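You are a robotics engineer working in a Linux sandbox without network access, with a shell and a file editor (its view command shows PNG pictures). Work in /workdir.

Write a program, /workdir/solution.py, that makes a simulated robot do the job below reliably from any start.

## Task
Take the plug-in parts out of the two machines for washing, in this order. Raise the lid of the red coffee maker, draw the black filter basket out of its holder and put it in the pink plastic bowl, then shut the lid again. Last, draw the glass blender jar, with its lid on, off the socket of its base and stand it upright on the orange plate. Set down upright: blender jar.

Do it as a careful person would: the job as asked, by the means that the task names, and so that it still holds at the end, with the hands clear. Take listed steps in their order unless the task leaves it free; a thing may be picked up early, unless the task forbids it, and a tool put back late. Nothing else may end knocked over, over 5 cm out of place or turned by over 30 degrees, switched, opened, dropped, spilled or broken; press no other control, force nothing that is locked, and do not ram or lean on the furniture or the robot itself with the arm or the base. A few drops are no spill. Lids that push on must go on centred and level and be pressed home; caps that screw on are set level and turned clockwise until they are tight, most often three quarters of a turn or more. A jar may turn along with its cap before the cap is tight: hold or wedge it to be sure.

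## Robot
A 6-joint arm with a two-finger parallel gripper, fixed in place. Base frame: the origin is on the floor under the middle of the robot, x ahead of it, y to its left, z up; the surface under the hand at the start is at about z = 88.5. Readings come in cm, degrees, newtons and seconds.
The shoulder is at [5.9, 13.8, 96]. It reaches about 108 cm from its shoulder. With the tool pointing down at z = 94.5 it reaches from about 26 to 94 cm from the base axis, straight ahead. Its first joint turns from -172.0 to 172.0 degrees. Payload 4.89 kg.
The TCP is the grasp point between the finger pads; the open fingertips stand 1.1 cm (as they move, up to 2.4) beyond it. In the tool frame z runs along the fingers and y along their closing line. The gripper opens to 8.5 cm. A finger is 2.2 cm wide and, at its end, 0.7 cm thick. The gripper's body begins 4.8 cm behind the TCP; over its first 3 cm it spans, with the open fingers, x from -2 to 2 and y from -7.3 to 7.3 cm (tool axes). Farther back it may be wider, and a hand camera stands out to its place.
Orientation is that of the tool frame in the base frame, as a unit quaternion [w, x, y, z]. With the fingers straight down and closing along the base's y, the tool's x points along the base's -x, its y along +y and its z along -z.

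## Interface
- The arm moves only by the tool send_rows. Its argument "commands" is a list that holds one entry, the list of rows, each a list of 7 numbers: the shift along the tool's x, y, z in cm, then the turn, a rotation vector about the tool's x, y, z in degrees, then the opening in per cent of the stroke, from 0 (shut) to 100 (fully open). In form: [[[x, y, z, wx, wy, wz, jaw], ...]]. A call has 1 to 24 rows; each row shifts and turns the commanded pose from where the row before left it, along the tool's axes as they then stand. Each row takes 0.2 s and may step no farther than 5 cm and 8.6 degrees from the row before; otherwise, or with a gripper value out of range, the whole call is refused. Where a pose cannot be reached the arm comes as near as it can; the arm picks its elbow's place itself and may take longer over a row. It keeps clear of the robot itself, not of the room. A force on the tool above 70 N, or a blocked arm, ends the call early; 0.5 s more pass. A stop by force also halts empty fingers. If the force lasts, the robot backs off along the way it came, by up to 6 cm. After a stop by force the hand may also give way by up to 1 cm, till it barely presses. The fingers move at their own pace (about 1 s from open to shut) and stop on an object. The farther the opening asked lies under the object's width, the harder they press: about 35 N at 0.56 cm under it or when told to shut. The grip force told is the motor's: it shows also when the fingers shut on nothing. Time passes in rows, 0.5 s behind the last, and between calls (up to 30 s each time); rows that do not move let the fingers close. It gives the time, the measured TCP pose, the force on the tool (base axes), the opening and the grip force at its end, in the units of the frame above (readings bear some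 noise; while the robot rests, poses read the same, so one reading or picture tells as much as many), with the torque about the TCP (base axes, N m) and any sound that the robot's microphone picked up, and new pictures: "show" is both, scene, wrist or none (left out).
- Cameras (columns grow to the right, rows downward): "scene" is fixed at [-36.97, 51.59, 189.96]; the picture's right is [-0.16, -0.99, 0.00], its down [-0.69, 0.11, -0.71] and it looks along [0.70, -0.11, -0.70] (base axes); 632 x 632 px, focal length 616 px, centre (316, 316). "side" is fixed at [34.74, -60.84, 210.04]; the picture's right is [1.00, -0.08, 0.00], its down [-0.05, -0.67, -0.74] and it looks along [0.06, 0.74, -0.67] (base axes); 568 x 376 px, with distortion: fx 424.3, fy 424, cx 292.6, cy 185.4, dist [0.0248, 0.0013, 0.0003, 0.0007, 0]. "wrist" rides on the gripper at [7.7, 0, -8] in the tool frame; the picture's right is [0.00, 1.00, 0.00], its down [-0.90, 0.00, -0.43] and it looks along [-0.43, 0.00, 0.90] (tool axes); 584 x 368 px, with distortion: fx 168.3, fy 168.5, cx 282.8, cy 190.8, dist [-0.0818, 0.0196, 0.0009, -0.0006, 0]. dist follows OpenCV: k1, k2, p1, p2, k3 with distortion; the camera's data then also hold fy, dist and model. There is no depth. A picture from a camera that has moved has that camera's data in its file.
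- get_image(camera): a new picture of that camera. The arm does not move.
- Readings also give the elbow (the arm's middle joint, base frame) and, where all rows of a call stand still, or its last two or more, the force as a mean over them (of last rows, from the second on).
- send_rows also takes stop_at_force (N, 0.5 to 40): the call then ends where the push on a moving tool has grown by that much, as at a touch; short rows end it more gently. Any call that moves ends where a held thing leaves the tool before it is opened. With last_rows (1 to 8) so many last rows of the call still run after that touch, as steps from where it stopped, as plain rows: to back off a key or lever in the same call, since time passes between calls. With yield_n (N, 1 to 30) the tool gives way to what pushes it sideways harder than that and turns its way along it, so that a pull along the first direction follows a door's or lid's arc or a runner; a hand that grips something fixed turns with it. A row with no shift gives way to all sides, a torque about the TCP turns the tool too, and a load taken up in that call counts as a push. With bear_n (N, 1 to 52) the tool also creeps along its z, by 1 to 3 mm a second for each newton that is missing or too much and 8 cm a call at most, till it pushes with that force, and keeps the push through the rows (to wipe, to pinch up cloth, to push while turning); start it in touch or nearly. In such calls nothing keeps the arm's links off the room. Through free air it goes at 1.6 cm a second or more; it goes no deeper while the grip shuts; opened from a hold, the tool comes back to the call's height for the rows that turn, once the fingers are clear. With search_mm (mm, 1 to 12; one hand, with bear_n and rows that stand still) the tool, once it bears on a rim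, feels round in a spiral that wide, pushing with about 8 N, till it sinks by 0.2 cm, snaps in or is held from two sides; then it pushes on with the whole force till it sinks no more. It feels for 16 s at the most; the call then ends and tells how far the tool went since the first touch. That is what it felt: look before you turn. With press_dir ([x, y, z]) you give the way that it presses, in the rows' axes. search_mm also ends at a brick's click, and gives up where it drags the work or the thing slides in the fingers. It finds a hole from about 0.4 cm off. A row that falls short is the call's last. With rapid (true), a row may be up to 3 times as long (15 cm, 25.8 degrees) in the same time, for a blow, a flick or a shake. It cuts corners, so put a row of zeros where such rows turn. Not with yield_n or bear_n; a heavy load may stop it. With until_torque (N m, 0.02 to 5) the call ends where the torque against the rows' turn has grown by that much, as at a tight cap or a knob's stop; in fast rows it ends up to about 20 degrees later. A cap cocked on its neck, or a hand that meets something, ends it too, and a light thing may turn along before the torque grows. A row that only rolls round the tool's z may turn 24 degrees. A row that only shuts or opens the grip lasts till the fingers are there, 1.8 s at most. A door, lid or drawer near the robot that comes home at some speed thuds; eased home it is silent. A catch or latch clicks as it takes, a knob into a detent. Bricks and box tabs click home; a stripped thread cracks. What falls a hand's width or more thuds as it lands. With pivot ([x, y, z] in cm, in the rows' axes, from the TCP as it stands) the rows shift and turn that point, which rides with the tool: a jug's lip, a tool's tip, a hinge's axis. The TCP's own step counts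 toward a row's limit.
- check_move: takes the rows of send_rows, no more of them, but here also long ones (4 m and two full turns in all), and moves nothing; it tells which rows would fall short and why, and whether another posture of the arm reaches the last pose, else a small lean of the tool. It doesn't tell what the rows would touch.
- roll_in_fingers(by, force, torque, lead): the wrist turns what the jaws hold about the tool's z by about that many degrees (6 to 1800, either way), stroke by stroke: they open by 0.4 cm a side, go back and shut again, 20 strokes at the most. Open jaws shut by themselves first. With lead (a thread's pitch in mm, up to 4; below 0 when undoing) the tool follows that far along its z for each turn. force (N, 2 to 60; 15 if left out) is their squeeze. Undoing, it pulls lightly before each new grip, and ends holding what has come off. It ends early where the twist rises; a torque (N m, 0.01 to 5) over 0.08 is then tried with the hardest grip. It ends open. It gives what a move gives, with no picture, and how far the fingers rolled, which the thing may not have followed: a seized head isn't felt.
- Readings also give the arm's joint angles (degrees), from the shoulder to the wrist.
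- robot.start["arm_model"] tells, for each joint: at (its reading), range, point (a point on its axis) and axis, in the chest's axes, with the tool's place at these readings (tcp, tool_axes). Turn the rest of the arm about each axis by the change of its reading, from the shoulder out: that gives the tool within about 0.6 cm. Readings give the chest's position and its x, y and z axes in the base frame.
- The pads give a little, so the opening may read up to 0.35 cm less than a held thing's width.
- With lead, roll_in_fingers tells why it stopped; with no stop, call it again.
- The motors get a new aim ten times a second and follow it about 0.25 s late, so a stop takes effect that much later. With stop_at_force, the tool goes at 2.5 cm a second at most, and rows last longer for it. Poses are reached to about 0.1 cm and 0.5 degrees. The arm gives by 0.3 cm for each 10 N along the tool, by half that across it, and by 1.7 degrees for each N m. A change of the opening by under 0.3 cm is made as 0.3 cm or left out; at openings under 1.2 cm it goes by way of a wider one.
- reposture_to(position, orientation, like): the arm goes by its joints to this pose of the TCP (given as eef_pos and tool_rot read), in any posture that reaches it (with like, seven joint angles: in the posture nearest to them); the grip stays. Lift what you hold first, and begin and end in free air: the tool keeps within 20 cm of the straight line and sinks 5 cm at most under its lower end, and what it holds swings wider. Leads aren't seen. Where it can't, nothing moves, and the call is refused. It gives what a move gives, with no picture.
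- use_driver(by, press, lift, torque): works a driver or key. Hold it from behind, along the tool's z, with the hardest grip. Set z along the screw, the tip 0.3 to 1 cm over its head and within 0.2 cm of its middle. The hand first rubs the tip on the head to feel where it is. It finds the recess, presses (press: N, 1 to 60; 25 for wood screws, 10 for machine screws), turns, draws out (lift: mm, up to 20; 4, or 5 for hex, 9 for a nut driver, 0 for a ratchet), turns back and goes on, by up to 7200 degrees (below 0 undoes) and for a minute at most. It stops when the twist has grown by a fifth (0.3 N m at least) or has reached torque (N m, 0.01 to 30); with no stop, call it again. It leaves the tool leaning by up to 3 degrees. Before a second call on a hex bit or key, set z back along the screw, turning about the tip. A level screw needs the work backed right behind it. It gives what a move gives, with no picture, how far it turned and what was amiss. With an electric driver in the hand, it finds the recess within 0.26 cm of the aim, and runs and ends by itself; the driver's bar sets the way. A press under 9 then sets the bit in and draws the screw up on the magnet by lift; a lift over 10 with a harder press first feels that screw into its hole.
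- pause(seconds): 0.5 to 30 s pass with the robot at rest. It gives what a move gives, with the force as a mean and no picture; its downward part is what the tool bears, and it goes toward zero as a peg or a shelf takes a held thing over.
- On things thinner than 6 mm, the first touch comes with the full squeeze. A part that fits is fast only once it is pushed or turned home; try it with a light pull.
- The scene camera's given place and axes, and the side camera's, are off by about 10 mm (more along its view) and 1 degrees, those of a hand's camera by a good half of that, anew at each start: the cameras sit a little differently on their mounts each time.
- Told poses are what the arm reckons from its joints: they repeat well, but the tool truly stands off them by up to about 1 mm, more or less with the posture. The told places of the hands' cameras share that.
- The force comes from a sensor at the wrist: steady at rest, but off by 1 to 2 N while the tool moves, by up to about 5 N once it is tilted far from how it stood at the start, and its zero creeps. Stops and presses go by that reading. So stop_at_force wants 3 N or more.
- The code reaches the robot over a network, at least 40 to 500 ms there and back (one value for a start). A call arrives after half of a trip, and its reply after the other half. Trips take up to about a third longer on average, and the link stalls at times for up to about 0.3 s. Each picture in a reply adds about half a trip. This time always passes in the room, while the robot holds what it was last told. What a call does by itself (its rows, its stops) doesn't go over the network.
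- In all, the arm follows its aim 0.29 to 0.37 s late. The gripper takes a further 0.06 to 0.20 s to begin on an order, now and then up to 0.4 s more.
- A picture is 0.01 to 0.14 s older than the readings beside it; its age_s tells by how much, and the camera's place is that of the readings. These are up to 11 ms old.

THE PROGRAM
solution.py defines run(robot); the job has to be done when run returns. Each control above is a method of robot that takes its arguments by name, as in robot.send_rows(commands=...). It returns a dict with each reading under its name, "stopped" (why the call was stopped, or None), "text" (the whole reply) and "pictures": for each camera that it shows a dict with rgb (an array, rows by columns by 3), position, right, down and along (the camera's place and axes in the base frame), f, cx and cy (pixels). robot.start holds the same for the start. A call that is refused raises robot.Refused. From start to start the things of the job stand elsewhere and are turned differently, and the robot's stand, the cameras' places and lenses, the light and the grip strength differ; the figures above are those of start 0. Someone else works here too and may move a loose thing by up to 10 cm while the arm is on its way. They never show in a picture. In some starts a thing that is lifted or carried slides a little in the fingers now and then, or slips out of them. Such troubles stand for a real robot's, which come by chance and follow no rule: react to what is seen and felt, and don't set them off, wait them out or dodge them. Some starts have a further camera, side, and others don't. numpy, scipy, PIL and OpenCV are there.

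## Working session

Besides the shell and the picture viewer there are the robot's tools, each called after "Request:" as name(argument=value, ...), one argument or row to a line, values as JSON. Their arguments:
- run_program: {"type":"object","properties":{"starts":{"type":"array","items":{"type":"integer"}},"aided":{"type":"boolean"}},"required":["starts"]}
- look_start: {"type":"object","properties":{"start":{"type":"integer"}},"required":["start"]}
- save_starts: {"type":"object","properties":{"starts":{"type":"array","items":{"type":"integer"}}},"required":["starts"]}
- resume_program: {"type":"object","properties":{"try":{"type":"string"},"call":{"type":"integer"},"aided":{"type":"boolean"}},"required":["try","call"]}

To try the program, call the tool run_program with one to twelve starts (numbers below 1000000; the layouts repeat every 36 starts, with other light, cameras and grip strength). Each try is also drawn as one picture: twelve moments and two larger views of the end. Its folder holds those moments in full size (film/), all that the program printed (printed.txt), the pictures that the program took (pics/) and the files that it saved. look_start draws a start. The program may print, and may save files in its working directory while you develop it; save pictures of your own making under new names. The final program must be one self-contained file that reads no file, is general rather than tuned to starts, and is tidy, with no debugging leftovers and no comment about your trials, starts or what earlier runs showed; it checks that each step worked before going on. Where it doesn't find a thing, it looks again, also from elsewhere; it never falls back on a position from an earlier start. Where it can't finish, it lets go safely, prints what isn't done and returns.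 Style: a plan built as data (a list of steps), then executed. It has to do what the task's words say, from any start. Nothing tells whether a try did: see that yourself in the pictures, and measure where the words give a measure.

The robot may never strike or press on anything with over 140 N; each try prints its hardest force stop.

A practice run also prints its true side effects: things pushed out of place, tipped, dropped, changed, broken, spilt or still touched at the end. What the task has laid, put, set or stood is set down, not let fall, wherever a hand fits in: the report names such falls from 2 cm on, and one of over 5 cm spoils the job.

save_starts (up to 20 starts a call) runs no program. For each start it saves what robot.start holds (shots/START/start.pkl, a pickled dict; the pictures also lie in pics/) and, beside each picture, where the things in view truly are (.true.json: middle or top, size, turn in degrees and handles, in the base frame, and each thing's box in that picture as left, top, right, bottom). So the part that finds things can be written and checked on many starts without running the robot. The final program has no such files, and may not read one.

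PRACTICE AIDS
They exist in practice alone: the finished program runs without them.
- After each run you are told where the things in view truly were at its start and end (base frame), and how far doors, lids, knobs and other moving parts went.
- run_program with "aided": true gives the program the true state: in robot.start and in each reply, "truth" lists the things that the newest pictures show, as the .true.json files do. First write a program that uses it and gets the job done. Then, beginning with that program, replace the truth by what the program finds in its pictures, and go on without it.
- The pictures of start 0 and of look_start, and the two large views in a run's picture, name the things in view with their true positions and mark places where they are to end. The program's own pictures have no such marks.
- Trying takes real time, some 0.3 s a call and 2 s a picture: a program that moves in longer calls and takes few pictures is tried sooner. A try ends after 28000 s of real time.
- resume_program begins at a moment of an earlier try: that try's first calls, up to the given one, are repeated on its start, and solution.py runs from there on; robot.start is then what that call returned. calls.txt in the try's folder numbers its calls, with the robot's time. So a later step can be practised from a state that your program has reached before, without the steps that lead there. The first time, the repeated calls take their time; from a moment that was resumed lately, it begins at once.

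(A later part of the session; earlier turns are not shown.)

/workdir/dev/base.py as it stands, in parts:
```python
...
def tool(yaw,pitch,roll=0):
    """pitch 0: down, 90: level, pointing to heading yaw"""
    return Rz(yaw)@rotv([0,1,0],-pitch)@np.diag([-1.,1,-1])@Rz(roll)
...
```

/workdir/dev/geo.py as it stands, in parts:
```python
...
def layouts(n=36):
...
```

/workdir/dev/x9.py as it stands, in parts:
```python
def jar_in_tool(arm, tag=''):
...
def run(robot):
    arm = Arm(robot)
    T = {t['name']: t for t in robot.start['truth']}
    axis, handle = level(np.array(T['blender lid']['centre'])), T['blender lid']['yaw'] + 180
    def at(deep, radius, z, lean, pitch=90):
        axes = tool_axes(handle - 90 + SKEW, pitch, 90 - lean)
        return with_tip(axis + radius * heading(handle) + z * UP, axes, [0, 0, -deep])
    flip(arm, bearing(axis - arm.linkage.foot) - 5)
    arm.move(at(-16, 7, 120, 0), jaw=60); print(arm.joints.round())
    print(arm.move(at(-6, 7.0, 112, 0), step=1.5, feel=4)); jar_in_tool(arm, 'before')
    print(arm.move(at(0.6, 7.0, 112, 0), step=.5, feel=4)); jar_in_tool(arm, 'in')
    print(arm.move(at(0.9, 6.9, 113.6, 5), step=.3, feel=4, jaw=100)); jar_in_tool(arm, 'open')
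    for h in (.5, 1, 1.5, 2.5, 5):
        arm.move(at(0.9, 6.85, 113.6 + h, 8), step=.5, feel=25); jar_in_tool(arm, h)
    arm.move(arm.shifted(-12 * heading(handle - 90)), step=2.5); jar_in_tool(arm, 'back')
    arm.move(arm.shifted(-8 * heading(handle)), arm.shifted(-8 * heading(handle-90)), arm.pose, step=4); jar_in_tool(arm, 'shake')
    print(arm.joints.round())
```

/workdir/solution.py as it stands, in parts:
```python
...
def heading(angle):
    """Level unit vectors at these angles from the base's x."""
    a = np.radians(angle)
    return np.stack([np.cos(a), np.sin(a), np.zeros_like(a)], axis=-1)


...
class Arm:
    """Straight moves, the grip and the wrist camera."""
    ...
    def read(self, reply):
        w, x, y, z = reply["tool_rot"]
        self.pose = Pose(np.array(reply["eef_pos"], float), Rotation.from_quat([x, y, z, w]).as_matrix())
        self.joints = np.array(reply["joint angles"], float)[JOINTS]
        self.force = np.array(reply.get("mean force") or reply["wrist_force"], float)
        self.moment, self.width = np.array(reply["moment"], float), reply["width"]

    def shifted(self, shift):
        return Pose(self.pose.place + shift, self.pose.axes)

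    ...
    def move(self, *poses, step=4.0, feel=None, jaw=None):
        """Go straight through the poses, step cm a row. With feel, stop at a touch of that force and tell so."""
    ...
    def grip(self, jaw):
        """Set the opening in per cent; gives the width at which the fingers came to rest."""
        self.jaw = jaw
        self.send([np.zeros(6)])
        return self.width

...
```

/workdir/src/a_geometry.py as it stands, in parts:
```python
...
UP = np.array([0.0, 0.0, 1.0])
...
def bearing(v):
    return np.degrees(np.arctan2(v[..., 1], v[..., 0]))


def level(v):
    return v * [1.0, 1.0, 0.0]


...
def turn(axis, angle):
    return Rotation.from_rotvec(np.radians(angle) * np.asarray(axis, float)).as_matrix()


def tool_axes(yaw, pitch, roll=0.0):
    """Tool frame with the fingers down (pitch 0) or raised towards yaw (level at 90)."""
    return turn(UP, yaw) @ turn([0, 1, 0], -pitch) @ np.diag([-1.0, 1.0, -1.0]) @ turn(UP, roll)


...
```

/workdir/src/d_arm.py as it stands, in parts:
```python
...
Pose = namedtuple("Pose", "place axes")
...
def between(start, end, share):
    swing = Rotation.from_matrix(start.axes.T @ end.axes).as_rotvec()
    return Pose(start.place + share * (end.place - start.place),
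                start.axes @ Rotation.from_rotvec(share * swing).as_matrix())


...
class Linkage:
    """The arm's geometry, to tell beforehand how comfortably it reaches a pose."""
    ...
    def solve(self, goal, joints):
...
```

View /workdir/runs/018_start3/film.png

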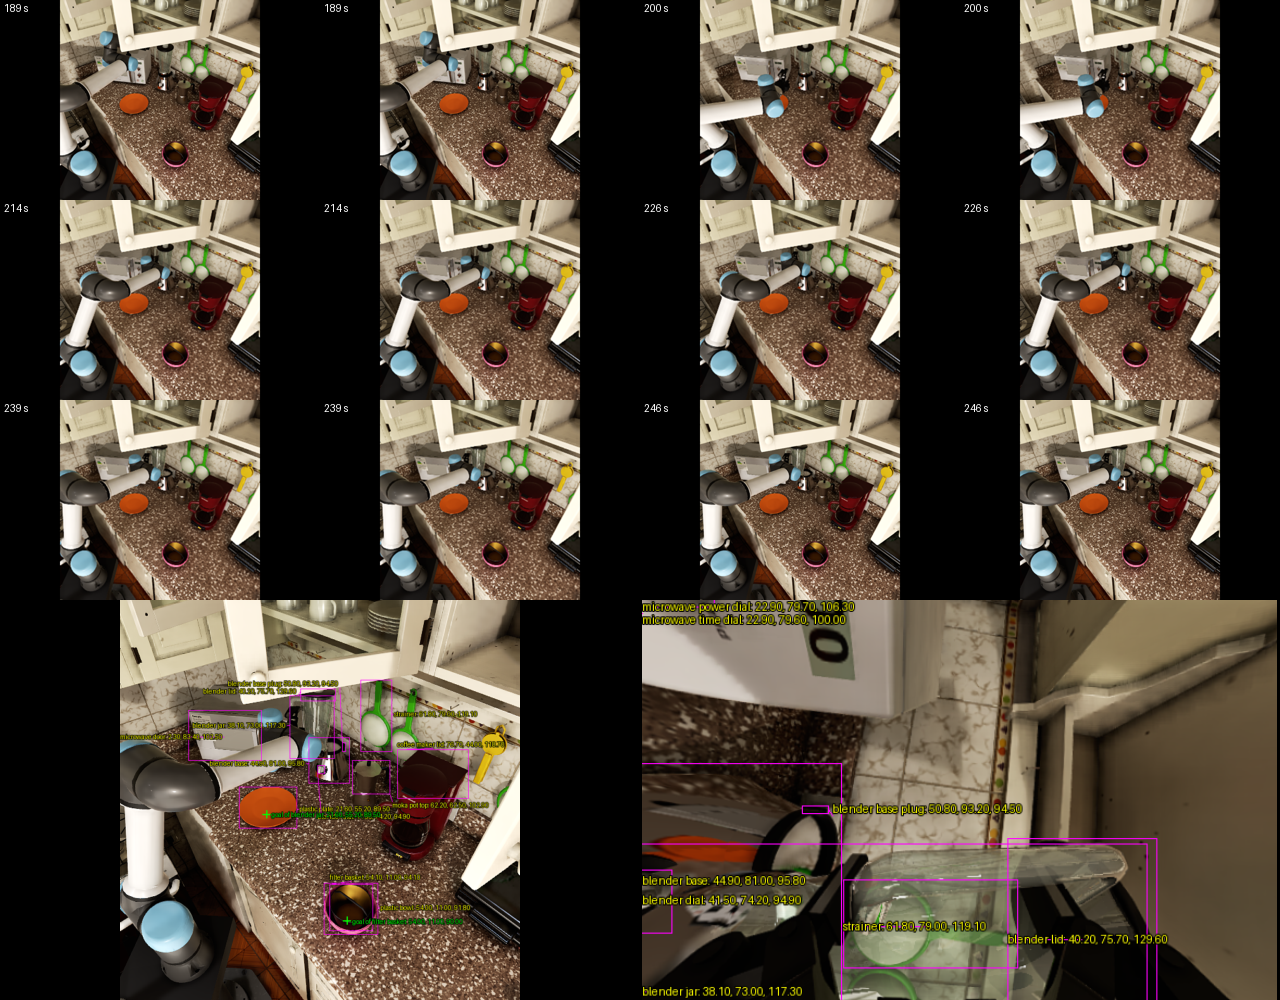

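```bash
cd /workdir; ls runs/016_start3/pics | grep png | tail -12; cat dev/lib.py; python - <<'E'
import cv2,glob,numpy as np
ims=[]
for r,idx in (('016',[-8,-6,-1]),('018',[-9,-7,-1])):
    fs=sorted(glob.glob(f'runs/{r}_start3/pics/*wrist.png'))
    for i in idx:
        im=cv2.imread(fs[i]); im=(255*(im/255.)**.6).astype(np.uint8); im=im[130:368,120:450]
        ims.append(cv2.resize(im,None,fx=1.6,fy=1.6,interpolation=cv2.INTER_CUBIC))
cv2.imwrite('dev/m1.png',np.vstack([np.hstack(ims[:3]),np.hstack(ims[3:])]))
E
```

```text
099_wrist.png
103_wrist.png
105_wrist.png
107_wrist.png
110_wrist.png
112_wrist.png
114_wrist.png
117_wrist.png
119_wrist.png
121_wrist.png
124_wrist.png
import glob,pickle,sys,time,os
_src=''.join(open(f).read() for f in sorted(glob.glob('/workdir/src/[a-z]_*.py')))
exec(compile(_src,'src','exec'))
np.set_printoptions(precision=2,suppress=True,linewidth=160)
def load(run):
    L=pickle.load(open(glob.glob(f'/workdir/runs/*{run}')[0]+'/log.pkl','rb'))
    V={}; T={}
    for e in L:
        if 'wrist' in e['r']['pictures']:
            v=View(e['r']['pictures']['wrist']); v.r=e['r']; v.T={t['name']:t for t in e['r'].get('truth') or []}
            tag=e['tag']
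            while tag in V: tag+="'"
            V[tag]=v
            for k,t in v.T.items(): T.setdefault(k,t)
    return V,T
def loadcal(run,n=8):
    V,T=load(run); f=f'/tmp/cal_{run}.npy'
    if os.path.exists(f): off=np.load(f)
    else: off=mount_offset(list(V.values())[:n]); np.save(f,off)
    for v in V.values(): v.shift(off)
    return V,T
RUNS=['007_start0','007_start9','007_start10','007_start15']
def up(im): return np.ascontiguousarray(im[::-1,::-1])
def tile(ims,cols,path='/workdir/dev/m1.png'):
    ims=[im if im.ndim==3 else np.dstack([im]*3) for im in ims]
    h=max(i.shape[0] for i in ims)+2; w=max(i.shape[1] for i in ims)+2
    M=np.zeros((h*((len(ims)+cols-1)//cols),w*cols,3),np.uint8)
    for k,im in enumerate(ims): M[k//cols*h:k//cols*h+im.shape[0],k%cols*w:k%cols*w+im.shape[1]]=im
    cv2.imwrite(path,M[...,::-1])
def rgbat(v,P):
    uv=v.project(P).astype(np.float32); im=cv2.remap(v.rgb,uv[...,0],uv[...,1],cv2.INTER_CUBIC)
    return (255*(im/255.)**.7).astype(np.uint8)
```

View /workdir/dev/m1.png

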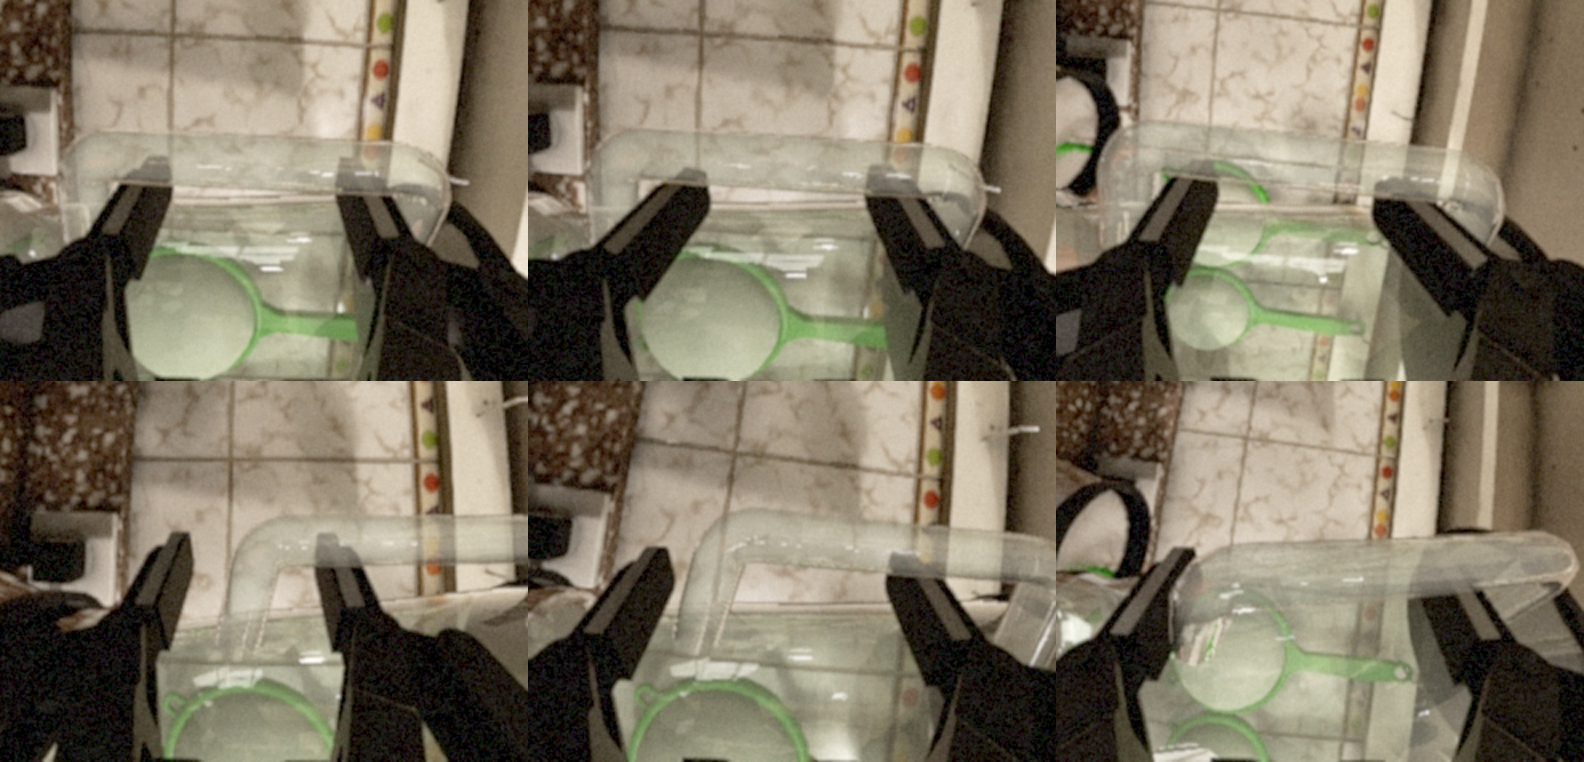

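```bash
cd /workdir; python - <<'E'
s=open('dev/x9.py').read()
s=s[:s.index("    arm.move(at(-16")]+'''    arm.move(at(-16, 7, 122, 0), jaw=30); print(arm.joints.round())
    print(arm.move(at(-6, 7.1, 117, 3), step=1.5, feel=4)); jar_in_tool(arm, 'before')
    print(arm.move(at(0.6, 7.15, 117, 3), step=.5, feel=4)); jar_in_tool(arm, 'in')
    arm.move(at(0.6, 7.15, 117.7, 4)); arm.grip(80); jar_in_tool(arm, 'open')
    print(arm.move(at(DEEP, 7.1, 117.7, 5), step=.3, feel=5)); jar_in_tool(arm, 'deep')
    for h in (.5, 1, 2, 5):
        arm.move(at(DEEP, 7.05, 117.7 + h, 7), step=.5, feel=25); jar_in_tool(arm, h)
    arm.move(at(DEEP-12, 7.05, 122.7, 7), step=2.5); jar_in_tool(arm, 'back')
    p = arm.pose
    arm.move(arm.shifted(-8 * heading(handle)), arm.shifted(-8 * heading(handle-90)), arm.pose, step=4.9); jar_in_tool(arm, 'shake')
    for pitch in (96, 102, 90, 82):
        arm.move(at(DEEP-12, 7.05, 122.7, 7, pitch), step=1); jar_in_tool(arm, pitch)
    print(arm.joints.round())
'''
open('dev/x10.py','w').write(s)
E
(cat src/[a-z]_*.py; echo "SKEW=2;DEEP=1.3"; cat dev/x10.py) > solution.py; python -c "import ast;ast.parse(open('solution.py').read())"
```

```text
(no output)
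```

Request:
resume_program(
  try="013_start3",
  call=74,
  aided=true,
)

```text
start 3: the program ran to its end; ended at 261 s after 32 calls; force stops 0; side effects: blender jar is still touched; picture: runs/019_start3/film.png
truly, at the start (base frame, cm): coffee maker lid middle [76.9, 44.1, 120.2], turned to 8.8 degrees (shut 0.0, open 82.0); filter basket middle [74.9, 41.7, 113.0], turned -39.0 degrees; plastic bowl middle [54.0, 11.0, 91.8], turned -103.0 degrees; blender jar middle [43.3, 81.8, 113.8], turned 153.0 degrees; plastic plate middle [21.6, 55.2, 89.5], turned -5.0 degrees
truly, at the end (base frame, cm): coffee maker lid middle [76.7, 44.0, 118.7], turned to -0.0 degrees (shut 0.0, open 82.0); filter basket middle [54.1, 11.0, 94.1], turned -38.0 degrees; plastic bowl middle [54.0, 11.0, 91.8], turned -103.0 degrees; blender jar middle [38.4, 72.0, 120.0], turned 171.0 degrees; plastic plate middle [21.6, 55.2, 89.5], turned -5.0 degrees; blender lid middle [41.4, 75.9, 131.8], turned -8.0 degrees; blender rotor middle [39.5, 69.1, 112.1], turned to 0.3 degrees (shut 0.0, open 360.0); microwave power dial middle [22.9, 79.7, 106.3], turned to 0.0 degrees (shut 0.0, open 140.0); microwave time dial middle [22.9, 79.6, 100.0], turned to -0.0 degrees (shut 0.0, open 240.0); strainer middle [61.8, 79.0, 119.1], turned -45.0 degrees; blender dial middle [41.5, 74.2, 94.9], turned to 0.0 degrees (shut 0.0, open 120.0); microwave start button middle [25.1, 80.0, 93.7], slid to -0.0 (shut 0.0, open 0.3); blender base middle [44.9, 81.0, 95.8], turned -27.0 degrees; microwave stop button middle [20.9, 80.5, 93.7], slid to -0.0 (shut 0.0, open 0.3); coffee cup middle [31.6, 79.5, 158.8], turned -65.0 degrees; coffee cup middle [43.1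, 68.4, 158.8], turned -54.0 degrees
truly, parts that move: coffee maker lid turns from 0 (shut) to 82 (open) degrees: 8.8 at the start, -0 to 8.8 on the way, -0 at the end; microwave power dial turns from 0 (shut) to 140 (open) degrees: 0 at the start, 0 to 0 on the way, 0 at the end; blender rotor turns from 0 (shut) to 360 (open) degrees: 0 at the start, 0 to 0.3 on the way, 0.3 at the end; microwave time dial turns from 0 (shut) to 240 (open) degrees: -0 at the start, -0 to -0 on the way, -0 at the end; blender dial turns from 0 (shut) to 120 (open) degrees: 0 at the start, 0 to 0 on the way, 0 at the end; microwave start button slides from 0 (shut) to 3 (open) mm: -0 at the start, -0 to -0 on the way, -0 at the end; microwave stop button slides from 0 (shut) to 3 (open) mm: -0 at the start, -0 to -0 on the way, -0 at the end; microwave door turns from 0 (shut) to 95 (open) degrees: 0 at the start, 0 to 0 on the way, 0 at the end
before [ 25.   2. 130. 223.  40.  90.]
[ 25. -11. 110.   8. -40. -90.]
98, 0.097, 0.7, 0.701]
wrist_force: [-2.6, 1.5, 0.7]
moment: [-0.12, 0.02, -0.54]
width: 8.47
finger_force: 0.0
joint angles: [24.7, -11.5, 0.0, 109.8, 8.5, -40.4, -90.0]
elbow: [-2.0, -2.9, 137.61]
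chest position: [-0.02, -0.01, 95.98]
chest axes: [[1.0, 0.0, 0.0], [0.0, 1.0, 0.0], [0.0, 0.0, 1.0]] None [ 25. -12. 110.   8. -40. -90.]
[ 56.  13.  85.   8. -81. -90.]
False
before z117.1 w2.60 g0 F[-0.2  3.3  0.7] M[-0.05  0.12 -0.62] foot [  5.8  -7.  -15.1] fwd 0.0 left 0.0 spin -2
True
in z116.9 w2.60 g0 F[0.2 2.7 0.1] M[-0.04  0.06 -0.57] foot [ -0.4  -7.1 -14.9] fwd 0.0 left 0.0 spin -5
open z117.5 w6.69 g0 F[ 1.1  0.6 -3. ] M[ 0.05  0.07 -0.59] foot [ -0.8  -7.1 -15.5] fwd -0.1 left 0.2 spin -5
False
deep z117.8 w6.75 g0 F[-1.2  1.1 -4.2] M[ 0.07 -0.   -0.53] foot [ -1.6  -6.9 -15.6] fwd 2.0 left 0.3 spin -5
0.5 z118.1 w6.84 g0 F[-0.7  1.5 -9.2] M[ 0.3  -0.   -0.59] foot [ -1.7  -7.  -15.8] fwd 1.9 left 0.6 spin -6
1 z118.7 w6.84 g0 F[ 0.   2.5 -9.1] M[ 0.52 -0.05 -0.57] foot [ -1.4  -7.1 -15.9] fwd 1.1 left 0.8 spin -6
2 z119.7 w6.84 g0 F[ 0.4  3.2 -8.9] M[ 0.56 -0.06 -0.6 ] foot [ -1.5  -7.1 -15.8] fwd 1.4 left 0.9 spin -6
5 z122.6 w6.84 g0 F[ 0.1  3.1 -9.1] M[ 0.57 -0.08 -0.59] foot [ -1.6  -7.  -15.8] fwd 1.5 left 0.7 spin -5
back z122.8 w6.89 g0 F[-0.1  3.  -9. ] M[ 0.58 -0.05 -0.58] foot [ -1.6  -7.1 -15.8] fwd 1.7 left 0.8 spin -5
shake z122.8 w6.95 g0 F[-0.   3.1 -2.8] M[ 0.56  0.11 -0.59] foot [ -1.6  -7.3 -15.9] fwd 11.5 left 2.6 spin 17
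96 z121.6 w6.95 g0 F[ 0.5  3.5 -2.7] M[ 0.61  0.18 -0.63] foot [  0.1  -7.3 -16. ] fwd 5.5 left 2.5 spin 17
102 z120.5 w6.95 g0 F[ 0.8  4.4 -2.7] M[ 0.68  0.2  -0.74] foot [  1.8  -7.1 -16.1] fwd -0.6 left 1.9 spin 17
90 z122.7 w6.95 g0 F[ 0.3  3.1 -3.8] M[ 0.55 -0.05 -0.63] foot [ -1.3  -7.3 -16. ] fwd 10.6 left 2.5 spin 17
82 z124.3 w6.95 g0 F[-0.2  2.2 -8.9] M[ 0.53  0.02 -0.43] foot [ -3.8  -7.5 -15.5] fwd 19.1 left 3.2 spin 17
[ 58.  23.  64. -12. -83. -99.]
```

```bash
cd /workdir; tail -22 runs/019_start3/calls.txt | cut -c1-220; python - <<'E'
import cv2,glob,numpy as np
ims=[]
fs=sorted(glob.glob(f'runs/019_start3/pics/*wrist.png'))
for i in [-11,-8,-6,-5,-3,-1]:
    im=cv2.imread(fs[i]); im=(255*(im/255.)**.6).astype(np.uint8); im=im[100:368,120:450]
    ims.append(cv2.resize(im,None,fx=1.5,fy=1.5,interpolation=cv2.INTER_CUBIC))
cv2.imwrite('dev/m1.png',np.vstack([np.hstack(ims[:3]),np.hstack(ims[3:])]))
E
```

```text
85 221.8 s send_rows
86 223.3 s send_rows
87 225.0 s send_rows
88 226.5 s send_rows
89 228.3 s send_rows
90 229.8 s send_rows
91 231.7 s send_rows
92 233.2 s send_rows
93 235.7 s send_rows
94 237.2 s send_rows
95 239.8 s send_rows
96 241.4 s send_rows
97 244.1 s send_rows
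98 245.6 s send_rows
99 247.5 s send_rows
100 249.0 s send_rows
101 250.9 s send_rows
102 252.4 s send_rows
103 254.8 s send_rows
104 256.3 s send_rows
105 258.6 s send_rows
106 260.1 s send_rows
```

View /workdir/dev/m1.png

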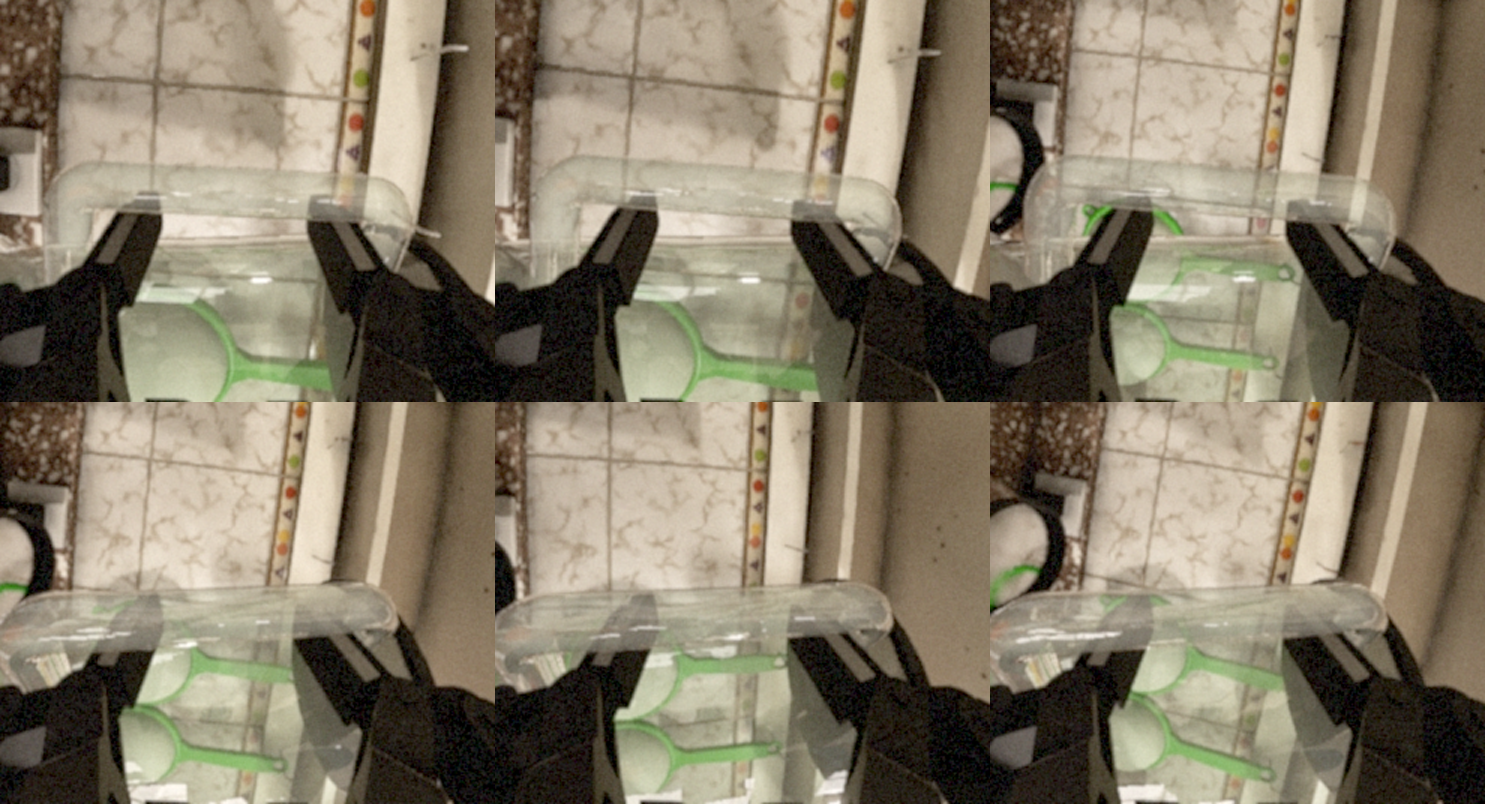

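```bash
cd /workdir/dev; cat geo6.py; cat > geo7.py <<'E'
from lib import *
from geo import layouts
np.set_printoptions(precision=0,suppress=True,linewidth=190)
Ls=layouts()
def pts(k,joints):
    axes, shift, P = np.eye(3), np.zeros(3), []
    for point, direction, angle in zip(k.points, k.directions, joints - k.zero):
        P.append(axes @ point + shift)
        swing = cv2.Rodrigues(direction * np.radians(angle))[0]
        axes, shift = axes @ swing, shift + axes @ (point - swing @ point)
    return np.array(P)
FOOT=np.array([-1.4,-7.1,-15.8])
def hold(yaw,foot): return Pose(foot-turn(UP,yaw)@FOOT,tool_axes(yaw,90,83))
if __name__=='__main__':
  k=Linkage(Ls[3]['d']); print(k.points.round(1),k.directions.round(1),k.tool.place,k.zero)
  for l in Ls[::3]+[Ls[20]]:
    k=Linkage(l['d']); J=l['W'](6.5,49,0); P=level(np.array(l['th']['plastic plate']['centre'])); B=level(np.array(l['th']['plastic bowl']['centre']))
    az=bearing(P-k.foot); s='%2d r%.0f az%.0f '%(l['s'],np.linalg.norm(P-k.foot),az)
    for nm,q0 in(('N',[59,28,95,214,86,87]),('F',[56,13,85,8,-81,-90])):
        q0=np.array(q0,float); q0[0]+=l['yaw']-Ls[3]['yaw']
        q=k.solve(hold(l['yaw']+20,J+106*UP),q0); print(s,nm,'blender',q)
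        for sw in (20,0,-20,-40,-60):
            qq=q; a=hold(l['yaw']+20,J+106*UP); b=hold(az+sw,P+89.1*UP)
            for u in np.linspace(0,1,12):
                if qq is not None: qq=k.solve(between(a,b,u),qq)
            if qq is not None and sw in(0,-40):
                W=pts(k,qq); print('      ',sw,qq,'w1',l['L'](W[3]),l['L'](W[4]),'bowl %.0f'%min(np.linalg.norm(level(W[i])-B) for i in(3,4)))
E
python geo7.py
```

```text
from lib import *
from geo import layouts
np.set_printoptions(precision=0,suppress=True,linewidth=200)
Ls=layouts()
def follow(k,q,poses):
    st=k.forward(q)[0]; Q=[]
    for e in poses:
        for u in np.linspace(.125,1,8):
            q=k.solve(between(st,e,u),q)
            if q is None: return None
            Q.append(q)
        st=e
    return np.array(Q)
body=lambda Q:np.min(Q[:,1]-np.interp(Q[:,0],[25,30,35,45,75,120],[-60,-31,-21,-17,-15,3]))
for s,pl in [(0,None),(2,None),(6,None),(9,None),(10,None),(11,None),(15,None),(16,None),(29,(-44,20)),(29,(-44,40)),(10,(-44,5)),(2,(-45,43))]:
    l=Ls[s]; k=Linkage(l['d']); P=level(np.array(l['th']['plastic plate']['centre'])) if pl is None else level(l['W'](*pl,0))
    J=level(l['W'](6.5,49,0)); h=l['yaw']+108
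    R=tool_axes(h-85,90,82); foot=R.T@(-1*heading(h-90)-7.0*heading(h)-12.5*UP)
    p0=with_tip(J+102*UP,R,foot); az=bearing(J-k.foot)
    q0=k.solve(p0,np.array([az,20,70,0,-90,-90.]))
    Q0=follow(k,q0,[with_tip(J+106*UP,R,foot),with_tip(J+106*UP-16*heading(h-90),R,foot)])
    print('start',s,'r %.0f'%np.linalg.norm(P-k.foot),'q0',q0,Q0[-1])
    for sw in (60,30,0,-20,-40,-60):
        Rs=turn(UP,sw)@R; Q=follow(k,Q0[-1],[with_tip(P+95*UP,Rs,foot),with_tip(P+89.1*UP,Rs,foot),with_tip(P+89.1*UP-8*Rs[:,2],Rs,foot)])
        if Q is not None: print('    ',sw,Q[7].round().astype(int).tolist(),Q[-1].round().astype(int).tolist(),'body %.0f'%body(Q))
[[  6.  -0.  96.]
 [  4.  14.  96.]
 [ -8.  -1. 136.]
 [ 30.   3. 147.]
 [ 28.  16. 147.]
 [ 38.  17. 137.]] [[ 0.  0.  1.]
 [-0.  1.  0.]
 [-0.  1.  0.]
 [ 0. -1.  0.]
 [-1. -0. -0.]
 [ 0. -0. -1.]] [ 38.  17. 123.] [  6. -19.  93.  74.  90.   6.]
 0 r53 az78  N blender [ 65.  59.  40. 189.  90.  83.]
       0 [ 66.  28. 140. 259.  78.  83.] w1 [-57.  20.  95.] [-62.  32.  95.] bowl 42
       -40 [ 87.  37. 117. 244. 139.  83.] w1 [-52.  38.  95.] [-61.  48.  95.] bowl 58
 0 r53 az78  F blender None
 3 r57 az74  N blender [ 59.  44.  68. 202.  84.  83.]
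       0 [ 63.  31. 133. 254.  79.  83.] w1 [-47.  30.  95.] [-52.  42.  95.] bowl 39
       -40 [ 83.  40. 110. 240. 138.  83.] w1 [-41.  48.  95.] [-49.  58.  95.] bowl 56
 3 r57 az74  F blender [ 59.  39.  47.  -4. -84. -97.]
       0 [ 64.   2. 125.  37. -79. -97.] w1 [-47.  30. 115.] [-52.  42. 115.] bowl 39
       -40 [  83.   19.  104.   33. -138.  -97.] w1 [-41.  48. 115.] [-49.  58. 115.] bowl 56
 6 r73 az28  N blender [ 18.  52.  53. 195.  88.  83.]
       0 [ 21.  41. 107. 238.  83.  83.] w1 [-36.  32.  95.] [-41.  43.  95.] bowl 13
       -40 [ 35.  52.  82. 224. 136.  83.] w1 [-31.  49.  95.] [-38.  60.  95.] bowl 31
 6 r73 az28  F blender [ 18.  52.  23. -14. -88. -97.]
       0 [ 21.  21. 101.  32. -83. -97.] w1 [-36.  32. 115.] [-41.  43. 115.] bowl 13
       -40 [  35.   37.   76.   23. -136.  -97.] w1 [-31.  49. 115.] [-38.  60. 115.] bowl 31
 9 r35 az-38  N blender [-33.  36.  82. 208.  82.  83.]
       -40 [-23.  28. 142. 260. 145.  83.] w1 [-49.  34.  95.] [-53.  45.  95.] bowl 47
 9 r35 az-38  F blender [-33.  29.  63.   2. -82. -97.]
       0 [-76. -51. 152.  12. -52. -97.] w1 [-68.  21. 115.] [-62.  31. 115.] bowl 48
       -40 [ -23.   -6.  133.   37. -145.  -97.] w1 [-49.  34. 115.] [-53.  45. 115.] bowl 47
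12 r56 az22  N blender [ 15.  42.  71. 203.  85.  83.]
       0 [ 11.  30. 135. 255.  79.  83.] w1 [-46.  25.  95.] [-48.  38.  95.] bowl 37
       -40 [ 30.  39. 112. 241. 139.  83.] w1 [-37.  42.  95.] [-44.  53.  95.] bowl 52
12 r56 az22  F blender [ 15.  37.  50.  -3. -85. -97.]
       0 [ 11.   0. 127.  37. -79. -97.] w1 [-46.  25. 115.] [-48.  38. 115.] bowl 37
       -40 [  30.   18.  105.   33. -139.  -97.] w1 [-37.  42. 115.] [-44.  53. 115.] bowl 52
15 r38 az-7  N blender [ 19.  46.  65. 201.  89.  83.]
       -40 [  8.  29. 139. 258. 144.  83.] w1 [-48.  18.  95.] [-50.  31.  95.] bowl 32
15 r38 az-7  F blender [ 19.  41.  43.  -6. -89. -97.]
       0 [-36. -40. 150.  21. -61. -97.] w1 [-68.   9. 115.] [-61.  19. 115.] bowl 32
       -40 [   8.   -3.  130.   37. -144.  -97.] w1 [-48.  18. 115.] [-50.  31. 115.] bowl 32
18 r47 az12  N blender [ 14.  49.  59. 198.  84.  83.]
       0 [ -3.  27. 149. 266.  75.  83.] w1 [-60.  18.  95.] [-59.  31.  95.] bowl 38
       -40 [ 23.  34. 125. 249. 141.  83.] w1 [-47.  34.  95.] [-52.  46.  95.] bowl 39
18 r47 az12  F blender [ 14.  46.  35.  -9. -84. -97.]
       0 [ -3. -14. 139.  35. -75. -97.] w1 [-60.  18. 115.] [-59.  31. 115.] bowl 38
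       -40 [  23.    8.  118.   36. -141.  -97.] w1 [-47.  34. 115.] [-52.  46. 115.] bowl 39
21 r48 az8  N blender [ 15.  42.  71. 203.  85.  83.]
       0 [ -7.  27. 148. 265.  75.  83.] w1 [-54.  16.  95.] [-52.  29.  95.] bowl 39
       -40 [ 18.  34. 124. 248. 140.  83.] w1 [-40.  31.  95.] [-44.  43.  95.] bowl 52
21 r48 az8  F blender [ 15.  37.  51.  -3. -85. -97.]
       0 [ -7. -12. 138.  35. -75. -97.] w1 [-54.  16. 115.] [-52.  29. 115.] bowl 39
       -40 [  18.    9.  117.   36. -140.  -97.] w1 [-40.  31. 115.] [-44.  43. 115.] bowl 52
24 r60 az30  N blender [ 19.  46.  65. 201.  89.  83.]
       0 [ 20.  32. 128. 251.  80.  83.] w1 [-43.  27.  95.] [-47.  39.  95.] bowl 39
       -40 [ 38.  42. 105. 237. 138.  83.] w1 [-38.  45.  95.] [-45.  55.  95.] bowl 56
24 r60 az30  F blender [ 19.  41.  43.  -6. -89. -97.]
       0 [ 20.   6. 121.  37. -80. -97.] w1 [-43.  27. 115.] [-47.  39. 115.] bowl 39
       -40 [  38.   23.   99.   31. -138.  -97.] w1 [-38.  45. 115.] [-45.  55. 115.] bowl 56
27 r51 az28  N blender [ 15.  42.  71. 203.  85.  83.]
       0 [ 14.  28. 144. 262.  77.  83.] w1 [-52.  25.  95.] [-55.  38.  95.] bowl 37
       -40 [ 37.  35. 121. 246. 140.  83.] w1 [-45.  44.  95.] [-52.  54.  95.] bowl 47
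27 r51 az28  F blender [ 15.  37.  50.  -3. -85. -97.]
       0 [ 14.  -8. 135.  36. -77. -97.] w1 [-52.  25. 115.] [-55.  38. 115.] bowl 37
       -40 [  37.   12.  114.   35. -140.  -97.] w1 [-45.  44. 115.] [-52.  54. 115.] bowl 47
30 r56 az21  N blender [ 15.  42.  71. 203.  85.  83.]
       0 [ 10.  30. 135. 255.  79.  83.] w1 [-46.  25.  95.] [-48.  37.  95.] bowl 38
       -40 [ 30.  39. 112. 241. 139.  83.] w1 [-37.  42.  95.] [-43.  53.  95.] bowl 50
30 r56 az21  F blender [ 15.  37.  51.  -3. -85. -97.]
       0 [ 10.   0. 127.  37. -79. -97.] w1 [-46.  25. 115.] [-48.  37. 115.] bowl 38
       -40 [  30.   18.  106.   33. -139.  -97.] w1 [-37.  42. 115.] [-43.  53. 115.] bowl 50
33 r46 az35  N blender [ 16.  37.  81. 208.  86.  83.]
       0 [ 18.  26. 152. 268.  73.  83.] w1 [-53.  25.  95.] [-56.  38.  95.] bowl 22
       -40 [ 46.  33. 127. 250. 141.  83.] w1 [-47.  45.  95.] [-56.  54.  95.] bowl 39
33 r46 az35  F blender [ 16.  29.  62.   2. -86. -97.]
       0 [ 18. -17. 141.  34. -73. -97.] w1 [-53.  25. 115.] [-56.  38. 115.] bowl 22
       -40 [  46.    6.  120.   37. -141.  -97.] w1 [-47.  45. 115.] [-56.  54. 115.] bowl 39
20 r54 az-21  N blender [-29.  39.  77. 206.  86.  83.]
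       0 [-33.  29. 139. 258.  78.  83.] w1 [-45.  24.  95.] [-48.  37.  95.] bowl 37
       -40 [-12.  37. 116. 243. 139.  83.] w1 [-37.  42.  95.] [-44.  53.  95.] bowl 51
20 r54 az-21  F blender [-29.  32.  58.   0. -86. -97.]
       0 [-33.  -4. 130.  37. -78. -97.] w1 [-45.  24. 115.] [-48.  37. 115.] bowl 37
       -40 [ -12.   15.  109.   34. -139.  -97.] w1 [-37.  42. 115.] [-44.  53. 115.] bowl 51
```

```bash
cd /workdir; cat > dev/x11.py <<'E'

def run(robot):
    import re
    arm = Arm(robot)
    F = arm.linkage.foot
    arm.move(Pose(level(arm.pose.place) + 120 * UP, arm.pose.axes), jaw=75)
    arm.move(Pose(F + 50*heading(-5) + 122*UP, tool_axes(-5, 35)))
    arm.move(Pose(F + 62*heading(-25) + 124*UP, tool_axes(-25, 85, 83)))
    print(arm.joints.round())
    FOOT = np.array([-1.4, -7.1, -15.8])
    def rows(goal):
        a = arm.pose; way = [between(a, goal, i / 12) for i in range(13)]
        return [[*map(float, a.axes.T @ (b.place - a.place)), *map(float, Rotation.from_matrix(a.axes.T @ b.axes).as_rotvec(degrees=True)), 75.] for a, b in zip(way, way[1:])]
    texts = set()
    for pitch in (90, 82):
      for r in (28, 32, 36, 40, 45, 50):
        s = 'p%d r%d ' % (pitch, r)
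        for sw in (-10, -25, -40, -50, -60):
            goal = Pose(F + r*heading(-30) + 89.1*UP - turn(UP, -30+sw) @ FOOT, tool_axes(-30+sw, pitch, 83))
            q = arm.joints
            for u in np.linspace(0, 1, 10):
                if q is not None: q = arm.linkage.solve(between(arm.pose, goal, u), q)
            if q is None: s += '| %d none ' % sw; continue
            t = robot.check_move(commands=[rows(goal)])['text']
            ok = 'every row is in reach' in t
            if not ok: texts.add(re.sub(r'[0-9.]+', '#', t)[:260])
            s += '| %d %s %d,%d,%d ' % (sw, 'ok' if ok else 'NO', *q[2:5])
        print(s)
    print(*list(texts)[:4], sep='\n')
E
(cat src/[a-z]_*.py; cat dev/x11.py) > solution.py; python -c "import ast;ast.parse(open('solution.py').read())"
```

```text
(no output)
```

Request:
run_program(
  starts=[9],
  aided=true,
)

```text
start 9: the program ran to its end; ended at 34 s after 55 calls; force stops 0; side effects: none; picture: runs/020_start9/film.png
truly, at the start (base frame, cm): coffee maker lid middle [44.1, -69.9, 120.2], turned to 8.8 degrees (shut 0.0, open 82.0); filter basket middle [41.7, -67.9, 113.0], turned -129.0 degrees; plastic bowl middle [14.4, -53.2, 91.8], turned 160.0 degrees; blender jar middle [81.8, -36.2, 113.8], turned 63.0 degrees; plastic plate middle [33.9, -21.8, 89.5], turned 138.0 degrees; microwave door middle [83.4, 4.7, 102.5], turned to 0.0 degrees (shut 0.0, open 95.0)
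truly, at the end (base frame, cm): coffee maker lid middle [44.1, -69.9, 120.2], turned to 8.8 degrees (shut 0.0, open 82.0); filter basket middle [41.7, -67.9, 113.0], turned -129.0 degrees; plastic bowl middle [14.4, -53.2, 91.8], turned 160.0 degrees; blender jar middle [81.8, -36.2, 113.8], turned 63.0 degrees; plastic plate middle [33.9, -21.8, 89.5], turned 138.0 degrees; blender lid middle [81.0, -37.8, 126.4], turned -117.0 degrees; microwave power dial middle [79.7, -15.9, 106.3], turned to 0.0 degrees (shut 0.0, open 140.0); blender rotor middle [81.0, -37.8, 105.5], turned to 0.0 degrees (shut 0.0, open 360.0); microwave time dial middle [79.6, -15.8, 100.0], turned to -0.0 degrees (shut 0.0, open 240.0); blender dial middle [74.2, -34.4, 94.9], turned to 0.0 degrees (shut 0.0, open 120.0); strainer middle [79.0, -54.8, 119.1], turned -135.0 degrees; microwave start button middle [80.0, -18.0, 93.7], slid to -0.0 (shut 0.0, open 0.3); moka pot top middle [62.5, -55.2, 102.9], turned -75.0 degrees; coffee cup middle [68.4, -36.1, 158.8], turned -144.0 degrees; blender base middle [81.0, -37.8, 95.8], turned -117.0 degrees; microwave stop button middle [80.5, -13.8, 93.7], slid to -0.0 (shut 0.0, open 0.3)
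truly, parts that move: coffee maker lid turns from 0 (shut) to 82 (open) degrees: 8.8 at the start, 8.8 to 8.8 on the way, 8.8 at the end; microwave door turns from 0 (shut) to 95 (open) degrees: 0 at the start, 0 to 0 on the way, 0 at the end; microwave power dial turns from 0 (shut) to 140 (open) degrees: 0 at the start, 0 to 0 on the way, 0 at the end; microwave time dial turns from 0 (shut) to 240 (open) degrees: -0 at the start, -0 to -0 on the way, -0 at the end; microwave stop button slides from 0 (shut) to 3 (open) mm: -0 at the start, -0 to -0 on the way, -0 at the end; microwave start button slides from 0 (shut) to 3 (open) mm: -0 at the start, -0 to -0 on the way, -0 at the end; blender dial turns from 0 (shut) to 120 (open) degrees: 0 at the start, 0 to 0 on the way, 0 at the end; blender rotor turns from 0 (shut) to 360 (open) degrees: 0 at the start, 0 to 0 on the way, 0 at the end
[-46.   3. 122. 209.  69.  81.]
p90 r28 | -10 none | -25 none | -40 ok 150,266,150 | -50 NO 143,261,161 | -60 none 
p90 r32 | -10 none | -25 ok 156,272,124 | -40 ok 145,262,147 | -50 NO 139,257,159 | -60 NO 132,253,168 
p90 r36 | -10 none | -25 ok 151,267,122 | -40 ok 140,259,145 | -50 NO 134,254,156 | -60 NO 127,250,166 
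p90 r40 | -10 ok 156,272,92 | -25 ok 146,263,121 | -40 ok 135,255,143 | -50 NO 128,250,154 | -60 NO 122,246,165 
p90 r45 | -10 ok 148,265,93 | -25 ok 139,257,120 | -40 ok 128,250,141 | -50 ok 121,246,153 | -60 NO 114,242,163 
p90 r50 | -10 ok 140,258,95 | -25 ok 131,252,119 | -40 ok 121,246,139 | -50 ok 114,242,151 | -60 NO 107,237,162 
p82 r28 | -10 none | -25 NO 163,255,126 | -40 ok 153,242,149 | -50 ok 149,230,159 | -60 ok 146,207,167 
p82 r32 | -10 none | -25 ok 158,252,123 | -40 ok 149,241,146 | -50 ok 144,231,157 | -60 ok 141,213,165 
p82 r36 | -10 none | -25 ok 153,249,122 | -40 ok 144,239,143 | -50 ok 138,230,155 | -60 ok 135,215,164 
p82 r40 | -10 ok 157,253,92 | -25 ok 148,246,120 | -40 ok 138,237,142 | -50 ok 133,229,153 | -60 ok 129,215,162 
p82 r45 | -10 ok 149,249,93 | -25 ok 141,242,119 | -40 ok 131,234,140 | -50 ok 126,226,151 | -60 ok 121,214,161 
p82 r50 | -10 ok 142,244,94 | -25 ok 133,238,119 | -40 ok 124,230,139 | -50 ok 118,223,150 | -60 ok 113,212,160 
would fall short: row #, # (row #: the arm would meet the robot's body; short by # cm and # degrees; no clear posture reaches the last pose from here; it does with the tool turned by [#, #, -#] degrees about the base axes)
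would fall short: row #, # (row #: the arm would meet the robot's body; short by # cm and # degrees; no clear posture reaches the last pose from here; it does with the tool turned by [#, #, #] degrees about the base axes)
would fall short: row # (row #: the arm would meet the robot's body; short by # cm and # degrees; no clear posture reaches the last pose from here; it does with the tool turned by [#, #, -#] degrees about the base axes)
```

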